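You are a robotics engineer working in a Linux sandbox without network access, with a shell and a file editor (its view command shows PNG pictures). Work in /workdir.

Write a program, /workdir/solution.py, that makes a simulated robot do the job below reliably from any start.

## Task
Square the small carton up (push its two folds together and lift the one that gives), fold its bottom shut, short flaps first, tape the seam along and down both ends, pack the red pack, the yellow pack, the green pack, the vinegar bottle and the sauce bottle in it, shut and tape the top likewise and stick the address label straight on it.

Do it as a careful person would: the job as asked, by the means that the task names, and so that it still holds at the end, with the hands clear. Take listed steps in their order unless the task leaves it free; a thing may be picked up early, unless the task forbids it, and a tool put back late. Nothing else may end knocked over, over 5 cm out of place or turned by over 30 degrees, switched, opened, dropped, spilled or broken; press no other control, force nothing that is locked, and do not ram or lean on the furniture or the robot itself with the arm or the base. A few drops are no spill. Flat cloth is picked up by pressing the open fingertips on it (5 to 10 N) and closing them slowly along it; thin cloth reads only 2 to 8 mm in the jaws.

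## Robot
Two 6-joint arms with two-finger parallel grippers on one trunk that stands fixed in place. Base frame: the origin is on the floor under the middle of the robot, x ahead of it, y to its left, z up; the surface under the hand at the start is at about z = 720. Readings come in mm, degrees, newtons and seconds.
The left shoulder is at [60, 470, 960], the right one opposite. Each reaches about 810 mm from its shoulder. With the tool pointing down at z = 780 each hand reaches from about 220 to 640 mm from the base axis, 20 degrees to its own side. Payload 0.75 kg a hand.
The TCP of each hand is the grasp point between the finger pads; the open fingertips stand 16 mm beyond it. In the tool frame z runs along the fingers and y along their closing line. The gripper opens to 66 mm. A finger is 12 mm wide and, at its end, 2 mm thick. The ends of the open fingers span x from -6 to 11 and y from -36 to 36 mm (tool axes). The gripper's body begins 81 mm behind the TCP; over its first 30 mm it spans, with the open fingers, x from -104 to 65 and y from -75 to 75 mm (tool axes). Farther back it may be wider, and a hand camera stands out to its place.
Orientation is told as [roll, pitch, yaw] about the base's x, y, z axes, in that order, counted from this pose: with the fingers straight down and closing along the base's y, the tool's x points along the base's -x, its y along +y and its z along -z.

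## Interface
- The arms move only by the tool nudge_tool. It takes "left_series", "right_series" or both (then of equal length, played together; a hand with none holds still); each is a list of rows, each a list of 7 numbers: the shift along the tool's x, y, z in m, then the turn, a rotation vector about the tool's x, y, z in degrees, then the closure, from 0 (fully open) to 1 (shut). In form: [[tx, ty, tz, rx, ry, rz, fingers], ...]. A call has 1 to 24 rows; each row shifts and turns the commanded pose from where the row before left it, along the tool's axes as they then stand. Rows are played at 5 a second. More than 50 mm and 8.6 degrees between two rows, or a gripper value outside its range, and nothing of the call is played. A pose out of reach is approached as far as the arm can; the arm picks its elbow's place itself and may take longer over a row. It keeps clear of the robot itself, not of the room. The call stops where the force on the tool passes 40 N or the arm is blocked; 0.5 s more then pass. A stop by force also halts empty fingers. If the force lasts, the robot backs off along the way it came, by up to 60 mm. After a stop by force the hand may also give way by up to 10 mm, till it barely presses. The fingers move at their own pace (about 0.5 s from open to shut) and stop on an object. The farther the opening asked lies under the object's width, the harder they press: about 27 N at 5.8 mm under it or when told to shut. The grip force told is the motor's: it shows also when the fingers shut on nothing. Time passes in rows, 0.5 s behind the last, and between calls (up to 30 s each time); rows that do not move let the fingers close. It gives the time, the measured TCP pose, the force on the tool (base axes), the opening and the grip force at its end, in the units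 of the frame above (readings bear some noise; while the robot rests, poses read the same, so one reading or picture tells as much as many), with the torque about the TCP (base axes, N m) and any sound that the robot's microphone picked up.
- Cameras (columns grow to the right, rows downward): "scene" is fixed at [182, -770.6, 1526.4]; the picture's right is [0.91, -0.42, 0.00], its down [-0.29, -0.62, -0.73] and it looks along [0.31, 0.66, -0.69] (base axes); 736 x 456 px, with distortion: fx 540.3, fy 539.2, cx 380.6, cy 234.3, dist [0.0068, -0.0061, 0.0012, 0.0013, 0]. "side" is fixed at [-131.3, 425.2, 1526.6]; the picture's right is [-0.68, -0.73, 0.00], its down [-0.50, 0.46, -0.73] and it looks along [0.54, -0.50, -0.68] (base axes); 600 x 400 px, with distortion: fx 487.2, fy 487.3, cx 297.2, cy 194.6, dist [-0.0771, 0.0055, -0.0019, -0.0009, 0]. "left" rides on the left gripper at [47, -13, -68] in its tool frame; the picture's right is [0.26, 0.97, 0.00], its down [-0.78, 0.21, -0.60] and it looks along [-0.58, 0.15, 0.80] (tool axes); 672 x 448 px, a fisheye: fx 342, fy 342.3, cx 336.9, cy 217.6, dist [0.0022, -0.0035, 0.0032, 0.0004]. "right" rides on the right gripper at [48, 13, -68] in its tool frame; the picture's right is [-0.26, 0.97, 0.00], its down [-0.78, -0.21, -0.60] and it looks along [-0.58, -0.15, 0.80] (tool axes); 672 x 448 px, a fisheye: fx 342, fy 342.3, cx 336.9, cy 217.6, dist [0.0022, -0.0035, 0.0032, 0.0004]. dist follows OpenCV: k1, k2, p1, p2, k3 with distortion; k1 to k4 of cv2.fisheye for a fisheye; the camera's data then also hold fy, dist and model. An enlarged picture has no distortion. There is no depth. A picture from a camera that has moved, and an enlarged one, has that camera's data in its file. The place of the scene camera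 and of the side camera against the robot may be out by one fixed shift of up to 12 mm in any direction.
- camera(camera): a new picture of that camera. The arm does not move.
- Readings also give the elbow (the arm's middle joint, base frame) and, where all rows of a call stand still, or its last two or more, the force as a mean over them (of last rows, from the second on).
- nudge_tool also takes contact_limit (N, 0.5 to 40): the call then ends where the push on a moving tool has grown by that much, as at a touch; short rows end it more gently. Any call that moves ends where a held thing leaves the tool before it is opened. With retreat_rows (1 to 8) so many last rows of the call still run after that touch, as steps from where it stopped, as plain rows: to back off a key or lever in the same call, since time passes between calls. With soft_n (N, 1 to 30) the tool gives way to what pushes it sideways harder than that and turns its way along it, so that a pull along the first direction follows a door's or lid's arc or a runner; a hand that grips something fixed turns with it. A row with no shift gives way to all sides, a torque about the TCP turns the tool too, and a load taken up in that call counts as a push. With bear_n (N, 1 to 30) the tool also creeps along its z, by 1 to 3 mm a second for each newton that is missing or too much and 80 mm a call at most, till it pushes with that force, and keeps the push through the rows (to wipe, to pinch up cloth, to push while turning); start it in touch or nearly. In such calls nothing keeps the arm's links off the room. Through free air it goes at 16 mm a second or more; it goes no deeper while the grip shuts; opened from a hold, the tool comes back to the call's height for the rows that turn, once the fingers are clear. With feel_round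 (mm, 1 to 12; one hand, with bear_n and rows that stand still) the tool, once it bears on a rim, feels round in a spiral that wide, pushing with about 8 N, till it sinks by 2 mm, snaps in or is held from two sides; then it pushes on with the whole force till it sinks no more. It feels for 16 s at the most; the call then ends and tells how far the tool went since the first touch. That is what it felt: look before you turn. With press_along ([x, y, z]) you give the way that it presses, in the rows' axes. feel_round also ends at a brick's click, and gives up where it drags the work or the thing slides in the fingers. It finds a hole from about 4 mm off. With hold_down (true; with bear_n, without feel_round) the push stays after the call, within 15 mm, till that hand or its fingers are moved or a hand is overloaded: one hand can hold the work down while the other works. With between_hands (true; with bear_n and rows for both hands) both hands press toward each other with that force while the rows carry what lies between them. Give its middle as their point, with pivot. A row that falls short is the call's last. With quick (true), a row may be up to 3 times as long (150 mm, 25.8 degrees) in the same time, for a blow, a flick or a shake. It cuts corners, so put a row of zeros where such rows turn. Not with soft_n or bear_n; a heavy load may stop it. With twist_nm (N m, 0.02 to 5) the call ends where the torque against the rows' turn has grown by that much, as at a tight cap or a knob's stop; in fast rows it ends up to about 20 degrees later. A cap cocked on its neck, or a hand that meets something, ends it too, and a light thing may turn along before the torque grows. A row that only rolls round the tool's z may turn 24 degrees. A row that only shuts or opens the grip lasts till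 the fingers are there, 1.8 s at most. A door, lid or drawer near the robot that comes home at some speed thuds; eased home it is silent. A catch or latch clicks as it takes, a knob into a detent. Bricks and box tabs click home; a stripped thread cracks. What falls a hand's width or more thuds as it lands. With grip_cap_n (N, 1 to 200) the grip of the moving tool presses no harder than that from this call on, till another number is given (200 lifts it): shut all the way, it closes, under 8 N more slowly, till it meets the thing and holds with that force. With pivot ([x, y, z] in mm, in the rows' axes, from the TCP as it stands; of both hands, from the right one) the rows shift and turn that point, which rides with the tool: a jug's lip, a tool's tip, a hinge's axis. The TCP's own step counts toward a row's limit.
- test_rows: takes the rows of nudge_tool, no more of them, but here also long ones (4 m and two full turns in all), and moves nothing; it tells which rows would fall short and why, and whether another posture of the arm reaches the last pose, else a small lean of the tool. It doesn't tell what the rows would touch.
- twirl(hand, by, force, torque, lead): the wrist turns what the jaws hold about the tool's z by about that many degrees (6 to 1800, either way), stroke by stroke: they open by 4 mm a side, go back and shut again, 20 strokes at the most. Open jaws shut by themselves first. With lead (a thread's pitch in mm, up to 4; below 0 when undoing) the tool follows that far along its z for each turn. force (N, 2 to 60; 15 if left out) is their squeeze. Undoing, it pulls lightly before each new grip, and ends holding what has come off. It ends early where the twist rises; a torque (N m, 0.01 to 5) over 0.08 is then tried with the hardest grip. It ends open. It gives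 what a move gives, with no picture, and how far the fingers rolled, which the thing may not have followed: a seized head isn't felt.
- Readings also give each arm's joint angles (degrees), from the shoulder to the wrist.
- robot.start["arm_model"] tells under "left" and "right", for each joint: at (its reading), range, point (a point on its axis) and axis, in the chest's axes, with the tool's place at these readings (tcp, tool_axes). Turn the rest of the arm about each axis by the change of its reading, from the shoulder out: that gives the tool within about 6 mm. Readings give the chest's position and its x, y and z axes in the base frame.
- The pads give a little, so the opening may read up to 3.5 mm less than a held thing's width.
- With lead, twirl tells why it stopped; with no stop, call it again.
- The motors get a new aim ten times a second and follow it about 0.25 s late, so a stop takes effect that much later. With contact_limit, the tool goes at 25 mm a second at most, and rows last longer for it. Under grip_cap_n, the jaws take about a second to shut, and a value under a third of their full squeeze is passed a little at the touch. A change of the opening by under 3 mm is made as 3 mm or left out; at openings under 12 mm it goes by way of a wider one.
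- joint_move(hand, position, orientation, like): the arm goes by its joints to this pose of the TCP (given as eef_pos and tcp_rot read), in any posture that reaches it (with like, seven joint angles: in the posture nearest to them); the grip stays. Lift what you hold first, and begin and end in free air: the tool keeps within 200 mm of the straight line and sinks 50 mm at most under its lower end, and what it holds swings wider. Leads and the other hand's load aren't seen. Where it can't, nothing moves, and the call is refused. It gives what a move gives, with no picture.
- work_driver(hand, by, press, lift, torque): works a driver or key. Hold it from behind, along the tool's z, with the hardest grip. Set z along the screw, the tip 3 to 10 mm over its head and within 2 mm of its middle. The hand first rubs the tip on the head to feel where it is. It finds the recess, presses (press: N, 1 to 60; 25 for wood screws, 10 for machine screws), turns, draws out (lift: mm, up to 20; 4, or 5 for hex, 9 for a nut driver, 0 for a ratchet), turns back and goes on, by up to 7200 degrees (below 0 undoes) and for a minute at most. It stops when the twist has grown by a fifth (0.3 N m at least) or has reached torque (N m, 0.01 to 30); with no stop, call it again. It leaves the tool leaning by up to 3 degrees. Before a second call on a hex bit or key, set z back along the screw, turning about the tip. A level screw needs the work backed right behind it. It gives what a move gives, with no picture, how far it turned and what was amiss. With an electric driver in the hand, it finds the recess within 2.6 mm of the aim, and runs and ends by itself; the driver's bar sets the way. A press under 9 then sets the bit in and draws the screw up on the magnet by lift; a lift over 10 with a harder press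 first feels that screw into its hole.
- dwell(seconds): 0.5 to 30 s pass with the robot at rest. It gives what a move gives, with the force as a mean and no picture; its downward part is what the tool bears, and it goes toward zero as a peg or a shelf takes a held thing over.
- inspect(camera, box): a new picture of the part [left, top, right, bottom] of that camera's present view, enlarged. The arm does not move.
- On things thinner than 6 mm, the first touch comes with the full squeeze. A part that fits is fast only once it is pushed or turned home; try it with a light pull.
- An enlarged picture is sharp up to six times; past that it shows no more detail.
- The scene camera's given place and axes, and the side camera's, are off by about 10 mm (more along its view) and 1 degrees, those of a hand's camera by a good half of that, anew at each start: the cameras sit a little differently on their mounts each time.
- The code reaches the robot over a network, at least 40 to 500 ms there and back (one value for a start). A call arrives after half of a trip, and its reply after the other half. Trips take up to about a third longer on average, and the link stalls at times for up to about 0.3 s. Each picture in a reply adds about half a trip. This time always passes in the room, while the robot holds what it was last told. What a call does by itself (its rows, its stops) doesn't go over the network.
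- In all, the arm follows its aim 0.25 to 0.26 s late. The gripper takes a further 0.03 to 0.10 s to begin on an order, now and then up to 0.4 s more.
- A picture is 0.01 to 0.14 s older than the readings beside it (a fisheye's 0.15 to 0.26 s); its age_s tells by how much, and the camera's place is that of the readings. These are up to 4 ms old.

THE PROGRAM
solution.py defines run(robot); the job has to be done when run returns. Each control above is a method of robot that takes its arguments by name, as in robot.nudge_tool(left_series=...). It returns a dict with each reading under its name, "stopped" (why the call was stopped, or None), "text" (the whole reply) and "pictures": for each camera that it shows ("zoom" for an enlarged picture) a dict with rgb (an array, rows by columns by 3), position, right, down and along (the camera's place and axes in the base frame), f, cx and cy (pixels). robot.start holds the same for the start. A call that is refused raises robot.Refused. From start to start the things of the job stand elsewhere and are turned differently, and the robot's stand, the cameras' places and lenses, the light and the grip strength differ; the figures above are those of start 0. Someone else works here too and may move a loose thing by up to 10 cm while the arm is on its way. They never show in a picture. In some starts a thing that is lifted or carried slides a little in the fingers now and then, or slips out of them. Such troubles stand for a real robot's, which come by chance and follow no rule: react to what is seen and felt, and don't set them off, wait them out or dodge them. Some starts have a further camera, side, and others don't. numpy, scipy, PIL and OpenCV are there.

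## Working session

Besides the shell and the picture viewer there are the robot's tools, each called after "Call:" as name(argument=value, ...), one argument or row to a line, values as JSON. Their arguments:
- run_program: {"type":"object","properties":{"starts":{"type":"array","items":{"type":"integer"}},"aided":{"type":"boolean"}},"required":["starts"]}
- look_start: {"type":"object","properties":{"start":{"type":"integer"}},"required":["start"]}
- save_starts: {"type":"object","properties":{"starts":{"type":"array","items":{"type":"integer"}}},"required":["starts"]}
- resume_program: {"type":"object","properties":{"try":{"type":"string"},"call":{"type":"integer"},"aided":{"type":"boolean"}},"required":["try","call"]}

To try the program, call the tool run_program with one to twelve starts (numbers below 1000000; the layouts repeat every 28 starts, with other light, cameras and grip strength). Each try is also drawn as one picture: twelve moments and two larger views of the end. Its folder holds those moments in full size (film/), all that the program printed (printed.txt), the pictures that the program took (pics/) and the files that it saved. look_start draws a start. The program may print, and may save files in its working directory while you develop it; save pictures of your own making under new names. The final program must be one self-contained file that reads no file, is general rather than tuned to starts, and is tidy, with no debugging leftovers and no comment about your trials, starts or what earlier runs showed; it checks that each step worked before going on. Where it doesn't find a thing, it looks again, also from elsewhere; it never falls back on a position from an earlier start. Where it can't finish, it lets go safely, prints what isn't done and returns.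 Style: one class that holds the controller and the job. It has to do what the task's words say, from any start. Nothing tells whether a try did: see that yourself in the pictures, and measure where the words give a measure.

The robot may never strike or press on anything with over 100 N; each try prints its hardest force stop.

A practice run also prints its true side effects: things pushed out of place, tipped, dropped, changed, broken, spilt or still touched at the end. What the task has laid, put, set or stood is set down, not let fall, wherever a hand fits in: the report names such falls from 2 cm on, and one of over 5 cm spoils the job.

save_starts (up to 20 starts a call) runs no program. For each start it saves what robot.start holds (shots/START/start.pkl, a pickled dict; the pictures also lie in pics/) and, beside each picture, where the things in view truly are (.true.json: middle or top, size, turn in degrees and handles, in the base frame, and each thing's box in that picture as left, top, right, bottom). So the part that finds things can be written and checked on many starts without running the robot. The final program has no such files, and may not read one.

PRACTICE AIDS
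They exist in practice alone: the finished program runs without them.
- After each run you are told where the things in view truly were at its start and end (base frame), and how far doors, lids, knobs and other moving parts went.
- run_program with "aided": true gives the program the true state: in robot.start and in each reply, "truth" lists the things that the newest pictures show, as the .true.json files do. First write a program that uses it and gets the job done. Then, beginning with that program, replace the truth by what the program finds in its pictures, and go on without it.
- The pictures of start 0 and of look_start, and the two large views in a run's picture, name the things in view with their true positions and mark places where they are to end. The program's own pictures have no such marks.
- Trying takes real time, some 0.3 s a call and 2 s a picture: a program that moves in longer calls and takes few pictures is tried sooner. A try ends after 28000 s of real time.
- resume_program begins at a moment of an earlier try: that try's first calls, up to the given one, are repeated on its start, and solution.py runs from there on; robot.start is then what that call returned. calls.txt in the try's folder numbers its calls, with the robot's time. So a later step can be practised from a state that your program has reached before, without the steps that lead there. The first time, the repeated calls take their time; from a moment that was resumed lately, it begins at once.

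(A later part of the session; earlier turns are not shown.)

```bash
cd /workdir; wc -l src/*.py dv.py
```

```text
   183 src/a_base.py
    48 src/b_const.py
    78 src/c_optics.py
    89 src/d_shapes.py
   212 src/e_models.py
   164 src/m_carry.py
   152 src/m_control.py
   101 src/m_find.py
   124 src/m_flaps.py
    57 src/m_hold.py
    48 src/m_job.py
    80 src/m_label.py
    75 src/m_pack.py
   107 src/m_plan.py
   122 src/m_sight.py
   141 src/m_square.py
   112 src/m_tape.py
   140 dv.py
  2033 total
```

View /workdir/view/m.png

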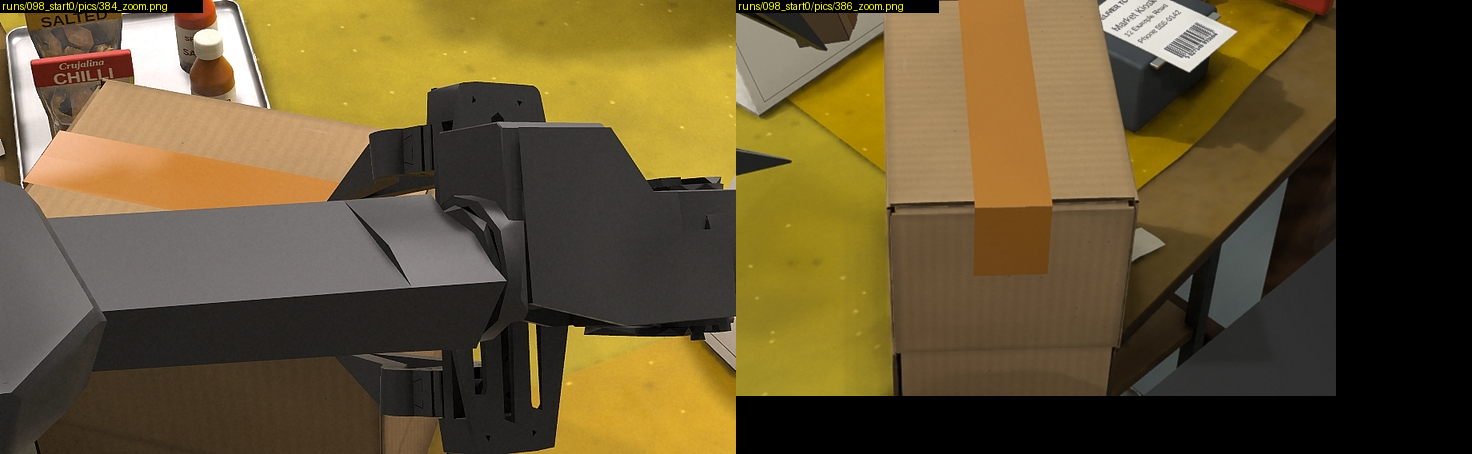

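```bash
cd /workdir; cat src/a_base.py src/b_const.py src/m_control.py src/m_plan.py
```

```text
"""Squares up, tapes, packs and labels a small carton with two arms.

Lengths are in mm, angles in degrees, forces in N. A pose is a 4 x 4 matrix in
the base frame. The box frame has its origin in the middle of the four walls,
u along the seam (left end to right end), z up and w = z x u.
"""
import itertools

import cv2
import numpy as np
from scipy import ndimage
from scipy.spatial import ConvexHull
from scipy.spatial.transform import Rotation

X, Y, Z = np.eye(3)
HANDS = ('left', 'right')
SIDE = {'left': 1, 'right': -1}
TABLE = 720.0

# Arm: link lengths, joint ranges, and the servos' stiffness (N m/rad) and dead band.
UPPER_ARM, ELBOW_OFFSET, FOREARM, HAND = 300.0, 59.55, 300.0, 199.7
LOW = np.array([-175, -104, 2, -175, -105, -175.0])
HIGH = np.array([175, 70, 178, 175, 126, 175.0])
STIFFNESS = np.array([81, 300, 320, 68, 100, 7.5])
DEAD_BAND = np.array([0.16, 0.64, 0.48, 0.22, 0.2, 0.22])
BACKLASH = 0.08
OPENING = 66.0
TIP = np.array([3, 0, 16.0])
END_TIP = np.array([-2, 0, 16.0])
NO_PUSH = (np.zeros(3), TIP)
NO_LOAD = (0.0, np.zeros(3))


class Trouble(Exception):
    """A step did not work."""


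def unit(v):
    v = np.asarray(v, float)
    return v / np.linalg.norm(v, axis=-1, keepdims=True)


def length(v):
    return np.linalg.norm(v, axis=-1)


def limited(v, most):
    return v * min(1, most / max(length(v), 1e-9))


def sin(a):
    return np.sin(np.radians(a))


def cos(a):
    return np.cos(np.radians(a))


def tan(a):
    return np.tan(np.radians(a))


def atan(y, x):
    return np.degrees(np.arctan2(y, x))


def wrap(a, period=360):
    return (a + period / 2) % period - period / 2


def rot(axis, angle=1.0):
    """Rotation matrices about an axis, or from rotation vectors."""
    v = np.multiply.outer(angle, np.asarray(axis, float))
    return Rotation.from_rotvec(v.reshape(-1, 3), degrees=True).as_matrix().reshape(*v.shape, 3)


def rotvec(R):
    v = Rotation.from_matrix(R.reshape(-1, 3, 3)).as_rotvec(degrees=True)
    return v.reshape(R.shape[:-1])


def pose(p=(0, 0, 0), R=np.eye(3)):
    p = np.asarray(p, float)
    T = np.zeros(np.broadcast_shapes(p.shape[:-1], R.shape[:-2]) + (4, 4))
    T[..., :3, :3], T[..., :3, 3], T[..., 3, 3] = R, p, 1
    return T


def level(x, y, z, yaw):
    return pose((x, y, z), rot(Z, yaw))


def yaw_of(T):
    return atan(T[1, 0], T[0, 0])


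def inv(T):
    return np.linalg.inv(T)


def place(T, points):
    """Points of a frame (or of many frames) in the base frame."""
    points = np.asarray(points, float)
    shift = T[..., :3, 3] if points.ndim == 1 else T[..., None, :3, 3]
    return points @ np.swapaxes(T[..., :3, :3], -1, -2) + shift


def axes(z, x=None, y=None):
    """Rotation with the given z axis and its x or y as near as may be to the one given."""
    z = unit(z)
    y = unit(np.cross(z, x if y is None else np.cross(y, z)))
    return np.stack([np.cross(y, z), y, z], axis=-1)


def between(A, B, n):
    """n poses on the straight way from A to B, A left out."""
    k = np.arange(1, n + 1) / n
    return pose(A[:3, 3] + np.outer(k, B[:3, 3] - A[:3, 3]), A[:3, :3] @ rot(rotvec(A[:3, :3].T @ B[:3, :3]), k))


def gap(A, B):
    """Distance and angle between poses."""
    turn = np.swapaxes(A[..., :3, :3], -1, -2) @ B[..., :3, :3]
    return length(A[..., :3, 3] - B[..., :3, 3]), length(rotvec(turn))


def chain(hand, q):
    """Joint points, joint axes and tool pose for joint angles of shape (..., 6)."""
    s, q = SIDE[hand], np.asarray(q, float)
    a = rot(-s * Z, q[..., 0])
    b = a @ rot(Y, q[..., 1])
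    c = b @ rot(Y, q[..., 2] - 90)
    d = c @ rot(-s * X, q[..., 3])
    e = d @ rot(Y, q[..., 4])
    f = e @ rot(-s * X, q[..., 5])
    shoulder = np.broadcast_to([60.0, 470.0 * s, 960.0], q.shape[:-1] + (3,))
    elbow = shoulder + b @ [ELBOW_OFFSET, 0, UPPER_ARM]
    wrist = elbow + FOREARM * c[..., 0]
    points = np.stack([shoulder, shoulder, elbow, wrist, wrist, wrist], axis=-2)
    lines = np.stack([-s * a[..., 2], a[..., 1], a[..., 1], -s * c[..., 0], d[..., 1], -s * e[..., 0]], axis=-2)
    return points, lines, pose(wrist + HAND * f[..., 0], np.stack([-f[..., 2], f[..., 1], f[..., 0]], axis=-1))


def forward(hand, q):
    return chain(hand, q)[2]


def inverse(hand, T, bend=1):
    """Joint angles (elbow up; `bend` is the sign of the wrist's bend) for tool poses; NaN where out of reach."""
    s, upper = SIDE[hand], np.hypot(UPPER_ARM, ELBOW_OFFSET)
    v = place(T, [0, 0, -HAND]) - [60, 470 * s, 960]
    swing, rise, d = atan(v[..., 1], v[..., 0]), atan(v[..., 2], length(v[..., :2])), length(v)
    far = d >= upper + FOREARM
    d = np.minimum(d, upper + FOREARM - 1e-6)
    up = rise + np.degrees(np.arccos(np.clip((upper ** 2 + d * d - FOREARM ** 2) / (2 * upper * d), -1, 1)))
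    down = np.degrees(np.arccos(np.clip((FOREARM ** 2 + d * d - upper ** 2) / (2 * FOREARM * d), -1, 1))) - rise
    q2 = 90 - up - atan(ELBOW_OFFSET, UPPER_ARM)
    M = np.swapaxes(rot(Z, swing) @ rot(Y, down), -1, -2) @ T[..., :3, :3]
    q = np.stack([-s * swing, q2, 90 - q2 + down, -s * atan(bend * M[..., 1, 2], -bend * M[..., 2, 2]),
                  bend * np.degrees(np.arccos(np.clip(M[..., 0, 2], -1, 1))),
                  -s * atan(bend * M[..., 0, 1], -bend * M[..., 0, 0])], axis=-1)
    return np.where(far[..., None], np.nan, q)


def jacobian(hand, q, point=None):
    """Shift of a point on the tool (mm) and its turn, each per degree of the joints."""
    points, lines, T = chain(hand, q)
    point = T[..., :3, 3] if point is None else point
    shift = np.radians(np.cross(lines, point[..., None, :] - points))
    return np.swapaxes(np.concatenate([shift, lines], axis=-1), -1, -2)


def sag(hand, q):
    """How far the joints give under the arm's own weight."""
    points, lines, T = chain(hand, q)
    wrist = points[..., 3, :]

    def torque(at):
        return np.cross(lines, at[..., None, :] - points)[..., 2] * -9.81e-3

    return (torque(wrist) * [0, 0, 0.277, 0, 0, 0]
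            + torque(wrist + 100 * T[..., :3, 2]) * [0, 0.208, -0.101, 0.406, 0.246, 0]
            + torque(wrist - 30 * T[..., :3, 0]) * [0, 0, 0, 0, 0, 0.134])

# Pairs of postures (left, right) from which the table is surveyed and the arms are calibrated.
SURVEY = [((18, -10, 102, 13, 85, 18), (40, 25, 48, 18, 106, 45)),
          ((-39, -17, 132, 53, 86, 27), (73, 36, 52, -23, 113, 0)),
          ((28, 45, 35, 4, 113, 32), (23, 42, 46, 36, 88, 102)),
          ((65, 37, 64, -34, 114, -16), (28, -22, 142, 65, 39, 15)),
          ((61, 13, 82, 2, 67, -7), (49, -29, 128, -25, 68, 122)),
          ((45, 18, 72, 26, 74, 40), (-40, -10, 125, 35, 92, -5)),
          ((62, 49, 32, -15, 93, 127), (-17, 17, 84, 9, 87, -18)),
          ((26, 51, 43, 54, 74, 89), (7, 4, 92, 5, 88, 7))]
REST = np.array([25.0, -15, 100, 0, 95, 25])

# Outline of an open finger's end as its camera sees it (tool frame).
FINGER_OUTLINE = np.array([[[-9, 33.2, -19.4], [-2.4, 33.2, 13.6]], [[-1, 33.2, 15.6], [7.3, 33.2, 15.6]],
                           [[8.7, 34.6, 13.6], [15.3, 48.8, -19.4]]])

PACKS = ('red pack', 'yellow pack', 'green pack')
BOTTLES = ('vinegar bottle', 'sauce bottle')
# Size of each thing's block, and its middle in the thing's frame.
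SHAPES = {**{name: ((72, 35, 112), (0, 0, 56)) for name in PACKS},
          **{name: ((34, 34, 92), (0, 0, 46)) for name in BOTTLES},
          'tray': ((200, 250, 15), (0, 0, 7.5)), 'feeder': ((120, 118, 75), (0, 0, 37.5)),
          'label': ((100, 114, 4), (0, 0, 0)), 'gun': ((307, 125, 58), (0, 0, 29)),
          'flat carton': ((370, 286, 13), (0, 0, 6.5)), 'box': ((226, 156, 288), (0, 0, 0)),
          'card': ((200, 430, 40), (100, 0, 20)), 'card top': ((200, 430, 300), (160, 0, 150)),
          'far side': ((400, 2000, 300), (740, 0, 150))}

# The tape gun lies on its side; x runs from the handle to the roller.
ROLLER = np.array([140.5, -49.5, 29])
# The roller's way round the box, part by part: u, z, the handle's slope, and the push along u and z.
TAPE_WAY = {'show': [(175, 135, 82, 0, 0), (152, 100, 82, 0, 0)],
            'stick': [(150, 12, 82, 0, 0), (134, 12, 82, 0, 0), (124, 12, 82, -6, 0), (124, 14, 82, -8, 0),
                      (124, 18, 82, -10, 0), (124, 24, 82, -12, 0)],
            'up': [(124, 56, 82, -8, 0), (124, 72, 82, -3, 0), (122, 88, 82, 0, 0), (104, 89, 82, 0, 0)],
            'along': [(103, 83, 82, 0, -6), (100, 83, 82, 0, -9), (70, 83, 81, 0, -9), (40, 83, 78, 0, -9)],
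            'on': [(38, 83, 78, 0, -9), (5, 83, 67, 0, -9), (-30, 83, 56, 0, -8), (-62, 83, 47, 0, -8),
                   (-98, 83, 37, 0, -8), (-116, 83, 32, 0, -1), (-131, 70, 30, 0, 0)],
            'down': [(-128, 58, 30, 1, 0), (-124, 55, 30, 7, 0), (-124, 52, 30, 8, 0), (-124, 2, 30, 8, 0)],
            'cut': [(-124, 1, 40, 7, 0), (-124, 1, 45, 7, 0), (-125, 1, 50, 7, 0), (-127, 3, 55, 7, 0)],
            'off': [(-142, 8, 48, 0, 0), (-150, 70, 50, 0, 0)],
            'back': [(-150, 145, 52, 0, 0), (0, 150, 68, 0, 0), (120, 145, 80, 0, 0)]}
# How far the roller gives across the handle (mm/N) as the gun shifts between the pads.
GUN_GIVE = 1.6

# Where the goods stand in the box (u, w), their tilt as they are set down, and the right hand's grip on
# them (lean, offset). The gripper is nearly as long as the box and wider; so held, it clears the flaps.
STOWAGE = dict(zip(PACKS + BOTTLES, [(-53, -10, 9, 10, 27), (0, -10, 0, 10, 27), (53, -10, -9, 10, 27),
                                     (-21, 50, 0, 25, 0), (21, 50, 0, 25, 0)]))
    def __init__(self, robot):
        self.robot = robot
        self.reply = robot.start
        self.heard = ''
        self.zero = {h: np.zeros(6) for h in HANDS}
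        self.mount = {h: np.eye(4) for h in HANDS}
        self.bias = {h: np.zeros(6) for h in HANDS}
        self.load = dict.fromkeys(HANDS, NO_LOAD)
        self.opening = {h: OPENING for h in HANDS}
        self.held = {h: np.zeros((0, 3)) for h in HANDS}
        self.things, self.shapes, self.taken = {}, dict(SHAPES), {}
        self.shear, self.flaps, self.rolls, self.sunk = 0.0, np.zeros((2, 4)), [0], 0.0
        self.seat, self.aim, self.surety, self.goal, self.sense, self.push = {}, {}, {}, {}, {}, {}
        for hand in HANDS:
            self.restart(hand)

    # ------------------------------------------------------------------ arms

    def read_pose(self, hand):
        turn = Rotation.from_euler('xyz', self.reply[hand + '_tcp_rot'], degrees=True).as_matrix()
        return pose(self.reply[hand + '_eef_pos'], turn * [-1, 1, -1])

    def joints(self, hand):
        """True joint angles: the readings, sharpened by the pose reading, plus the zero errors."""
        q = np.delete(np.array(self.reply[hand + '_joint angles'], float), 2)
        T, read = forward(hand, q), self.read_pose(hand)
        miss = np.r_[read[:3, 3] - T[:3, 3], rotvec(read[:3, :3] @ T[:3, :3].T)]
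        J = jacobian(hand, q)
        return q + np.linalg.solve(J.T @ J + 0.05 * np.eye(6), J.T @ miss) + self.zero[hand]

    def tool(self, hand):
        return forward(hand, self.joints(hand))

    def wanted(self, hand):
        return forward(hand, self.goal[hand])

    def restart(self, hand):
        """Takes the measured pose as the commanded one, as the robot does after a stop."""
        self.aim[hand] = self.read_pose(hand)
        self.surety[hand] = np.diag([1e-4] * 3 + [0.02] * 3)
        self.goal[hand] = self.joints(hand)
        self.sense[hand] = np.zeros(6)
        self.push[hand] = NO_PUSH

    def give(self, hand, q, force, point):
        """Joint offsets at which the soft joints exert a force at a point of the tool."""
        J = np.degrees(jacobian(hand, q, place(forward(hand, q), point))[..., :3, :]) / 1000
        return np.degrees(np.einsum('...ij,...i->...j', J, force) / STIFFNESS)

    def shortfall(self, hand, directions):
        """The added force that would take out what the tool lags along some directions."""
        q, point, D = self.goal[hand], self.push[hand][1], np.atleast_2d(directions)
        lag = place(self.wanted(hand), point) - place(self.tool(hand), point)
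        softness = D @ jacobian(hand, q, place(self.wanted(hand), point))[:3] @ self.give(hand, q, D, point).T
        return np.linalg.solve(softness, D @ lag) @ D

    def strength(self, hand, q, force, point):
        """How many times a force the arm can exert before its command lies too far beyond the tool."""
        beyond = np.einsum('...ij,...j->...i', jacobian(hand, q)[..., :3, :], self.give(hand, q, force, point))
        return 50 / np.maximum(length(beyond), 1e-3)

    def bearable(self, push):
        """Pushes scaled down alike to what the arms can exert."""
        share = min(1, *(self.strength(h, self.goal[h], *p) for h, p in push.items()))
        return {h: (share * force, point) for h, (force, point) in push.items()}

    def commands(self, hand, path, push, free):
        """Joint commands that make up for dead band, sag, load and the push along a path."""
        last, sense, senses = self.joints(hand) if free else self.goal[hand], self.sense[hand], []
        for q in path:
            sense, last = np.clip(sense + (q - last) / 0.15, -1, 1), q
            senses.append(sense)
        k = np.arange(1, len(path) + 1)[:, None] / len(path)
        weight, middle = self.load[hand]
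        before = self.give(hand, path, *self.push[hand])
        offset = before + k * (self.give(hand, path, *push) - before) + self.give(hand, path, weight * Z, middle)
        self.goal[hand], self.sense[hand], self.push[hand] = path[-1], sense, push
        return path + DEAD_BAND * senses - sag(hand, path) - self.bias[hand] - self.zero[hand] + offset

    def drive(self, paths, opening=None, push=None, free=False, **options):
        """Plays joint paths of equal length. Openings and pushes are reached at the end.

        In free air the arms learn their steady error.
        """
        opening, push, rows = opening or {}, self.bearable(push) if push else {}, {}
        aims, widths = {}, {}
        for hand, path in paths.items():
            path = np.array(path, float)
            if np.isnan(path).any():
                raise Trouble(f'a pose is out of the {hand} arm\'s reach')
            command = self.commands(hand, path, push.get(hand, self.push[hand]), free)
            aims[hand] = np.concatenate([[self.aim[hand]], forward(hand, np.clip(command, LOW + 0.3, HIGH - 0.3))])
            widths[hand] = np.broadcast_to(opening.get(hand, self.opening[hand]), len(path))
        sizes = np.max([np.maximum(d / 49, a / 8.4) for T in aims.values() for d, a in [gap(T[:-1], T[1:])]], axis=0)
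        parts = np.maximum(np.ceil(sizes), 1).astype(int)
        for hand, T in aims.items():
            T = aims[hand] = np.concatenate([T[:1]] + [between(a, b, n) for a, b, n in zip(T, T[1:], parts)])
            steps = inv(T[:-1]) @ T[1:]
            widths[hand] = np.repeat(widths[hand], parts)
            closure = np.clip(1 - widths[hand] / OPENING, 0, 1)
            rows[hand] = np.column_stack([steps[:, :3, 3] / 1000, rotvec(steps[:, :3, :3]), closure])
        for first in range(0, parts.sum(), 24):
            last = min(first + 24, parts.sum())
            self.take(self.robot.nudge_tool(**{h + '_series': r[first:last].tolist() for h, r in rows.items()},
                                            **options))
            for hand in paths:
                self.aim[hand], self.opening[hand] = aims[hand][last], widths[hand][last - 1]
            if self.reply['stopped'] or any('approached' in key for key in self.reply):
                for hand in paths:
                    self.restart(hand)
                raise Trouble(f"a move ended early ({self.reply['stopped'] or 'out of reach'})")
        for hand in paths if free else ():
            self.learn(hand)

    def learn(self, hand):
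        """Explains what a free arm misses its goal by: first as an error in the record of the commanded pose
        (rows are relative, so a wrong beginning stays), the rest as a steady error of each joint."""
        q = self.goal[hand]
        miss = self.joints(hand) - q
        if np.abs(miss).max() < 2.5 and abs(q[4]) > 12:
            effect = inv(jacobian(hand, q, np.zeros(3)))
            self.surety[hand] = 0.9 * self.surety[hand] + effect.T @ effect
            step = np.linalg.solve(self.surety[hand], effect.T @ (miss + self.bias[hand]))
            self.aim[hand] = pose(step[:3], rot(step[3:])) @ self.aim[hand]
            self.bias[hand] = self.bias[hand] + 0.4 * (miss - effect @ step)

    def take(self, reply):
        self.reply = reply
        self.heard += ''.join(line for line in reply['text'].split('\n') if line.startswith('heard'))

    def follow(self, poses, **options):
        """Plays tool poses, one row each."""
        self.drive({h: inverse(h, np.array(T), np.sign(self.goal[h][4])) for h, T in poses.items()}, **options)

    def move(self, targets, step=30.0, rows=1, **options):
        """Moves the tools straight to their targets, at most `step` mm a row."""
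        gaps = [gap(self.wanted(h), T) for h, T in targets.items()]
        rows = max(rows, *(int(np.ceil(max(d / step, a / 5.5))) for d, a in gaps))
        self.follow({h: between(self.wanted(h), T, rows) for h, T in targets.items()}, **options)

    def shift(self, shifts, **options):
        self.move({h: pose(v) @ self.wanted(h) for h, v in shifts.items()}, **options)

    def swing(self, postures, free=True, **options):
        """Moves the arms straight in joint space."""
        rows = 2
        for hand, q in postures.items():
            T = forward(hand, np.linspace(self.goal[hand], q, 21))
            d, a = gap(T[:-1], T[1:])
            rows = max(rows, int(np.ceil(20 * max(d.max() / 38, a.max() / 6.8))))
        paths = {h: np.linspace(self.goal[h], q, rows + 1)[1:] for h, q in postures.items()}
        self.drive(paths, free=free, **options)
    # ------------------------------------------------------------------ getting about

    def obstacles(self, *but):
        """Blocks for the furniture and for all known things but the named ones."""
        blocks = [ROBOT_STAND] + ([] if 'table' in but else [TABLE_TOP])
        return blocks + [block(T, *self.shapes[name]) for name, T in self.things.items() if name not in but]

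    def frame(self, name):
        """A thing's level frame."""
        return level(*self.things[name][:3, 3], yaw_of(self.things[name]))

    def inland(self, points):
        """How far points lie behind the table's near edge."""
        return place(inv(self.things['far side']), points)[..., 0]

    def clearance(self, paths, blocks):
        """Least room along joint paths, at each step, to the blocks and between the arms."""
        rooms = [apart(*(paths.get(h, self.goal[h]) for h in HANDS)) - 5]
        for hand, q in paths.items():
            points = np.concatenate([hand_points(self.opening[hand]), self.held[hand]])
            forearm = arm_balls(hand, q)[0][..., 5:10, :]
            rooms += [distance(place(forward(hand, q), points), blocks), distance(forearm, blocks) - 42]
        return np.min(rooms, axis=0)

    def raised(self, hand, q, height):
        """A posture above the given one, drawn toward the shoulder as far as the reach needs."""
        T = forward(hand, q)
        back = unit([60 - T[0, 3], 470 * SIDE[hand] - T[1, 3], 0])
        for pull in range(0, 160, 20):
            high = inverse(hand, pose(height * Z + pull * back) @ T, np.sign(q[4]))
            if joint_room(high[None]) > 4:
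                return high
        return q

    def route(self, postures, blocks):
        """A roomy way through joint space, as a list of postures for all the hands; None if there is none.

        A few plain ways are tried first; then the best of them is bent at random, as long as that helps.
        """
        hands, chance = list(postures), np.random.default_rng(0)

        def judge(stops):
            path = np.concatenate([np.linspace(a, b, 16) for a, b in zip(stops, stops[1:])])
            room = self.clearance({h: path[:, k] for k, h in enumerate(hands)}, blocks)
            gone = np.r_[0, np.cumsum(np.abs(np.diff(path, axis=0)).max(axis=(1, 2)))]
            lack = np.minimum(22, np.minimum(room[0] + gone, room[-1] + gone[-1] - gone)) - room
            return max(lack.max(), 4) + np.maximum(lack - 4, 0).mean(), room.min() - min(room[0], room[-1], 9), stops

        start, end, best = [self.goal[h] for h in hands], [postures[h] for h in hands], (np.inf,)
        for rest, first, last in sorted(itertools.product((0, 1), (0, 70, 160), (0, 70, 160)), key=np.count_nonzero):
            stops = [start, [self.raised(h, q, first) for h, q in zip(hands, start)], [REST] * len(hands),
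                     [self.raised(h, q, last) for h, q in zip(hands, end)], end]
            best = min(best, judge(np.array(stops)[np.flatnonzero([1, first, rest, last, 1])]), key=lambda way: way[0])
            if best[0] < 4.5:
                break
        for spread in np.linspace(12, 3, 250):
            if best[0] < 9:
                break
            stops = best[2].copy()
            if len(stops) < 5:
                k = chance.integers(1, len(stops))
                stops = np.insert(stops, k, (stops[k - 1] + stops[k]) / 2, axis=0)
            k = chance.integers(1, len(stops) - 1)
            stops[k] = np.clip(chance.normal(stops[k], spread), LOW + [10, 10, 22, 10, 10, 10], HIGH - 10)
            best = min(best, judge(stops), key=lambda way: way[0])
        return [dict(zip(hands, stop)) for stop in best[2][1:]] if best[1] > -3 else None

    def travel(self, targets, opening=None):
        """Brings hands to poses or postures by a clear way."""
        postures = {h: np.asarray(T, float) if np.ndim(T) == 1 else inverse(h, T) for h, T in targets.items()}
        if np.isnan(list(postures.values())).any():
            raise Trouble('a place is out of reach')
        stops = self.route(postures, self.obstacles())
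        if stops is None and len(postures) > 1:
            return [self.travel({h: q}, opening) for h, q in
                    sorted(postures.items(), key=lambda item: self.route(dict([item]), self.obstacles()) is None)]
        if stops is None:
            raise Trouble('no clear way for the ' + next(iter(postures)) + ' arm')
        for stop in stops:
            self.swing(stop, opening=opening if stop is stops[-1] else None)

    def settle(self, targets, tolerance=1.0, tries=3):
        """Moves in free air, then takes out what the readings show to be left."""
        self.move(targets, step=12, free=True)
        for _ in range(tries):
            off = {h: T for h, T in targets.items() if gap(self.tool(h), T)[0] > tolerance}
            if not off:
                break
            self.move(off, free=True)

    def hover(self, name, targets, opening):
        """Brings hands to poses, given in a thing's level frame, and makes sure from there where the thing is."""
        self.travel({h: self.frame(name) @ T for h, T in targets.items()}, opening=dict.fromkeys(targets, opening))
        self.settle({h: self.frame(name) @ T for h, T in targets.items()}, tolerance=2)
        self.confirm(name, *targets)
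        return self.frame(name)

    def come_down(self, targets, height, opening):
        """Brings hands to poses in free air from straight above."""
        above = {h: pose(height * Z) @ T for h, T in targets.items()}
        self.travel(above, opening=dict.fromkeys(targets, opening))
        self.settle(above, tolerance=2)
        self.settle(targets, tolerance=2)

    def rest(self, *hands):
        self.travel({h: REST for h in hands or HANDS}, opening={h: OPENING for h in hands or HANDS
                                                                if not len(self.held[h])})
```

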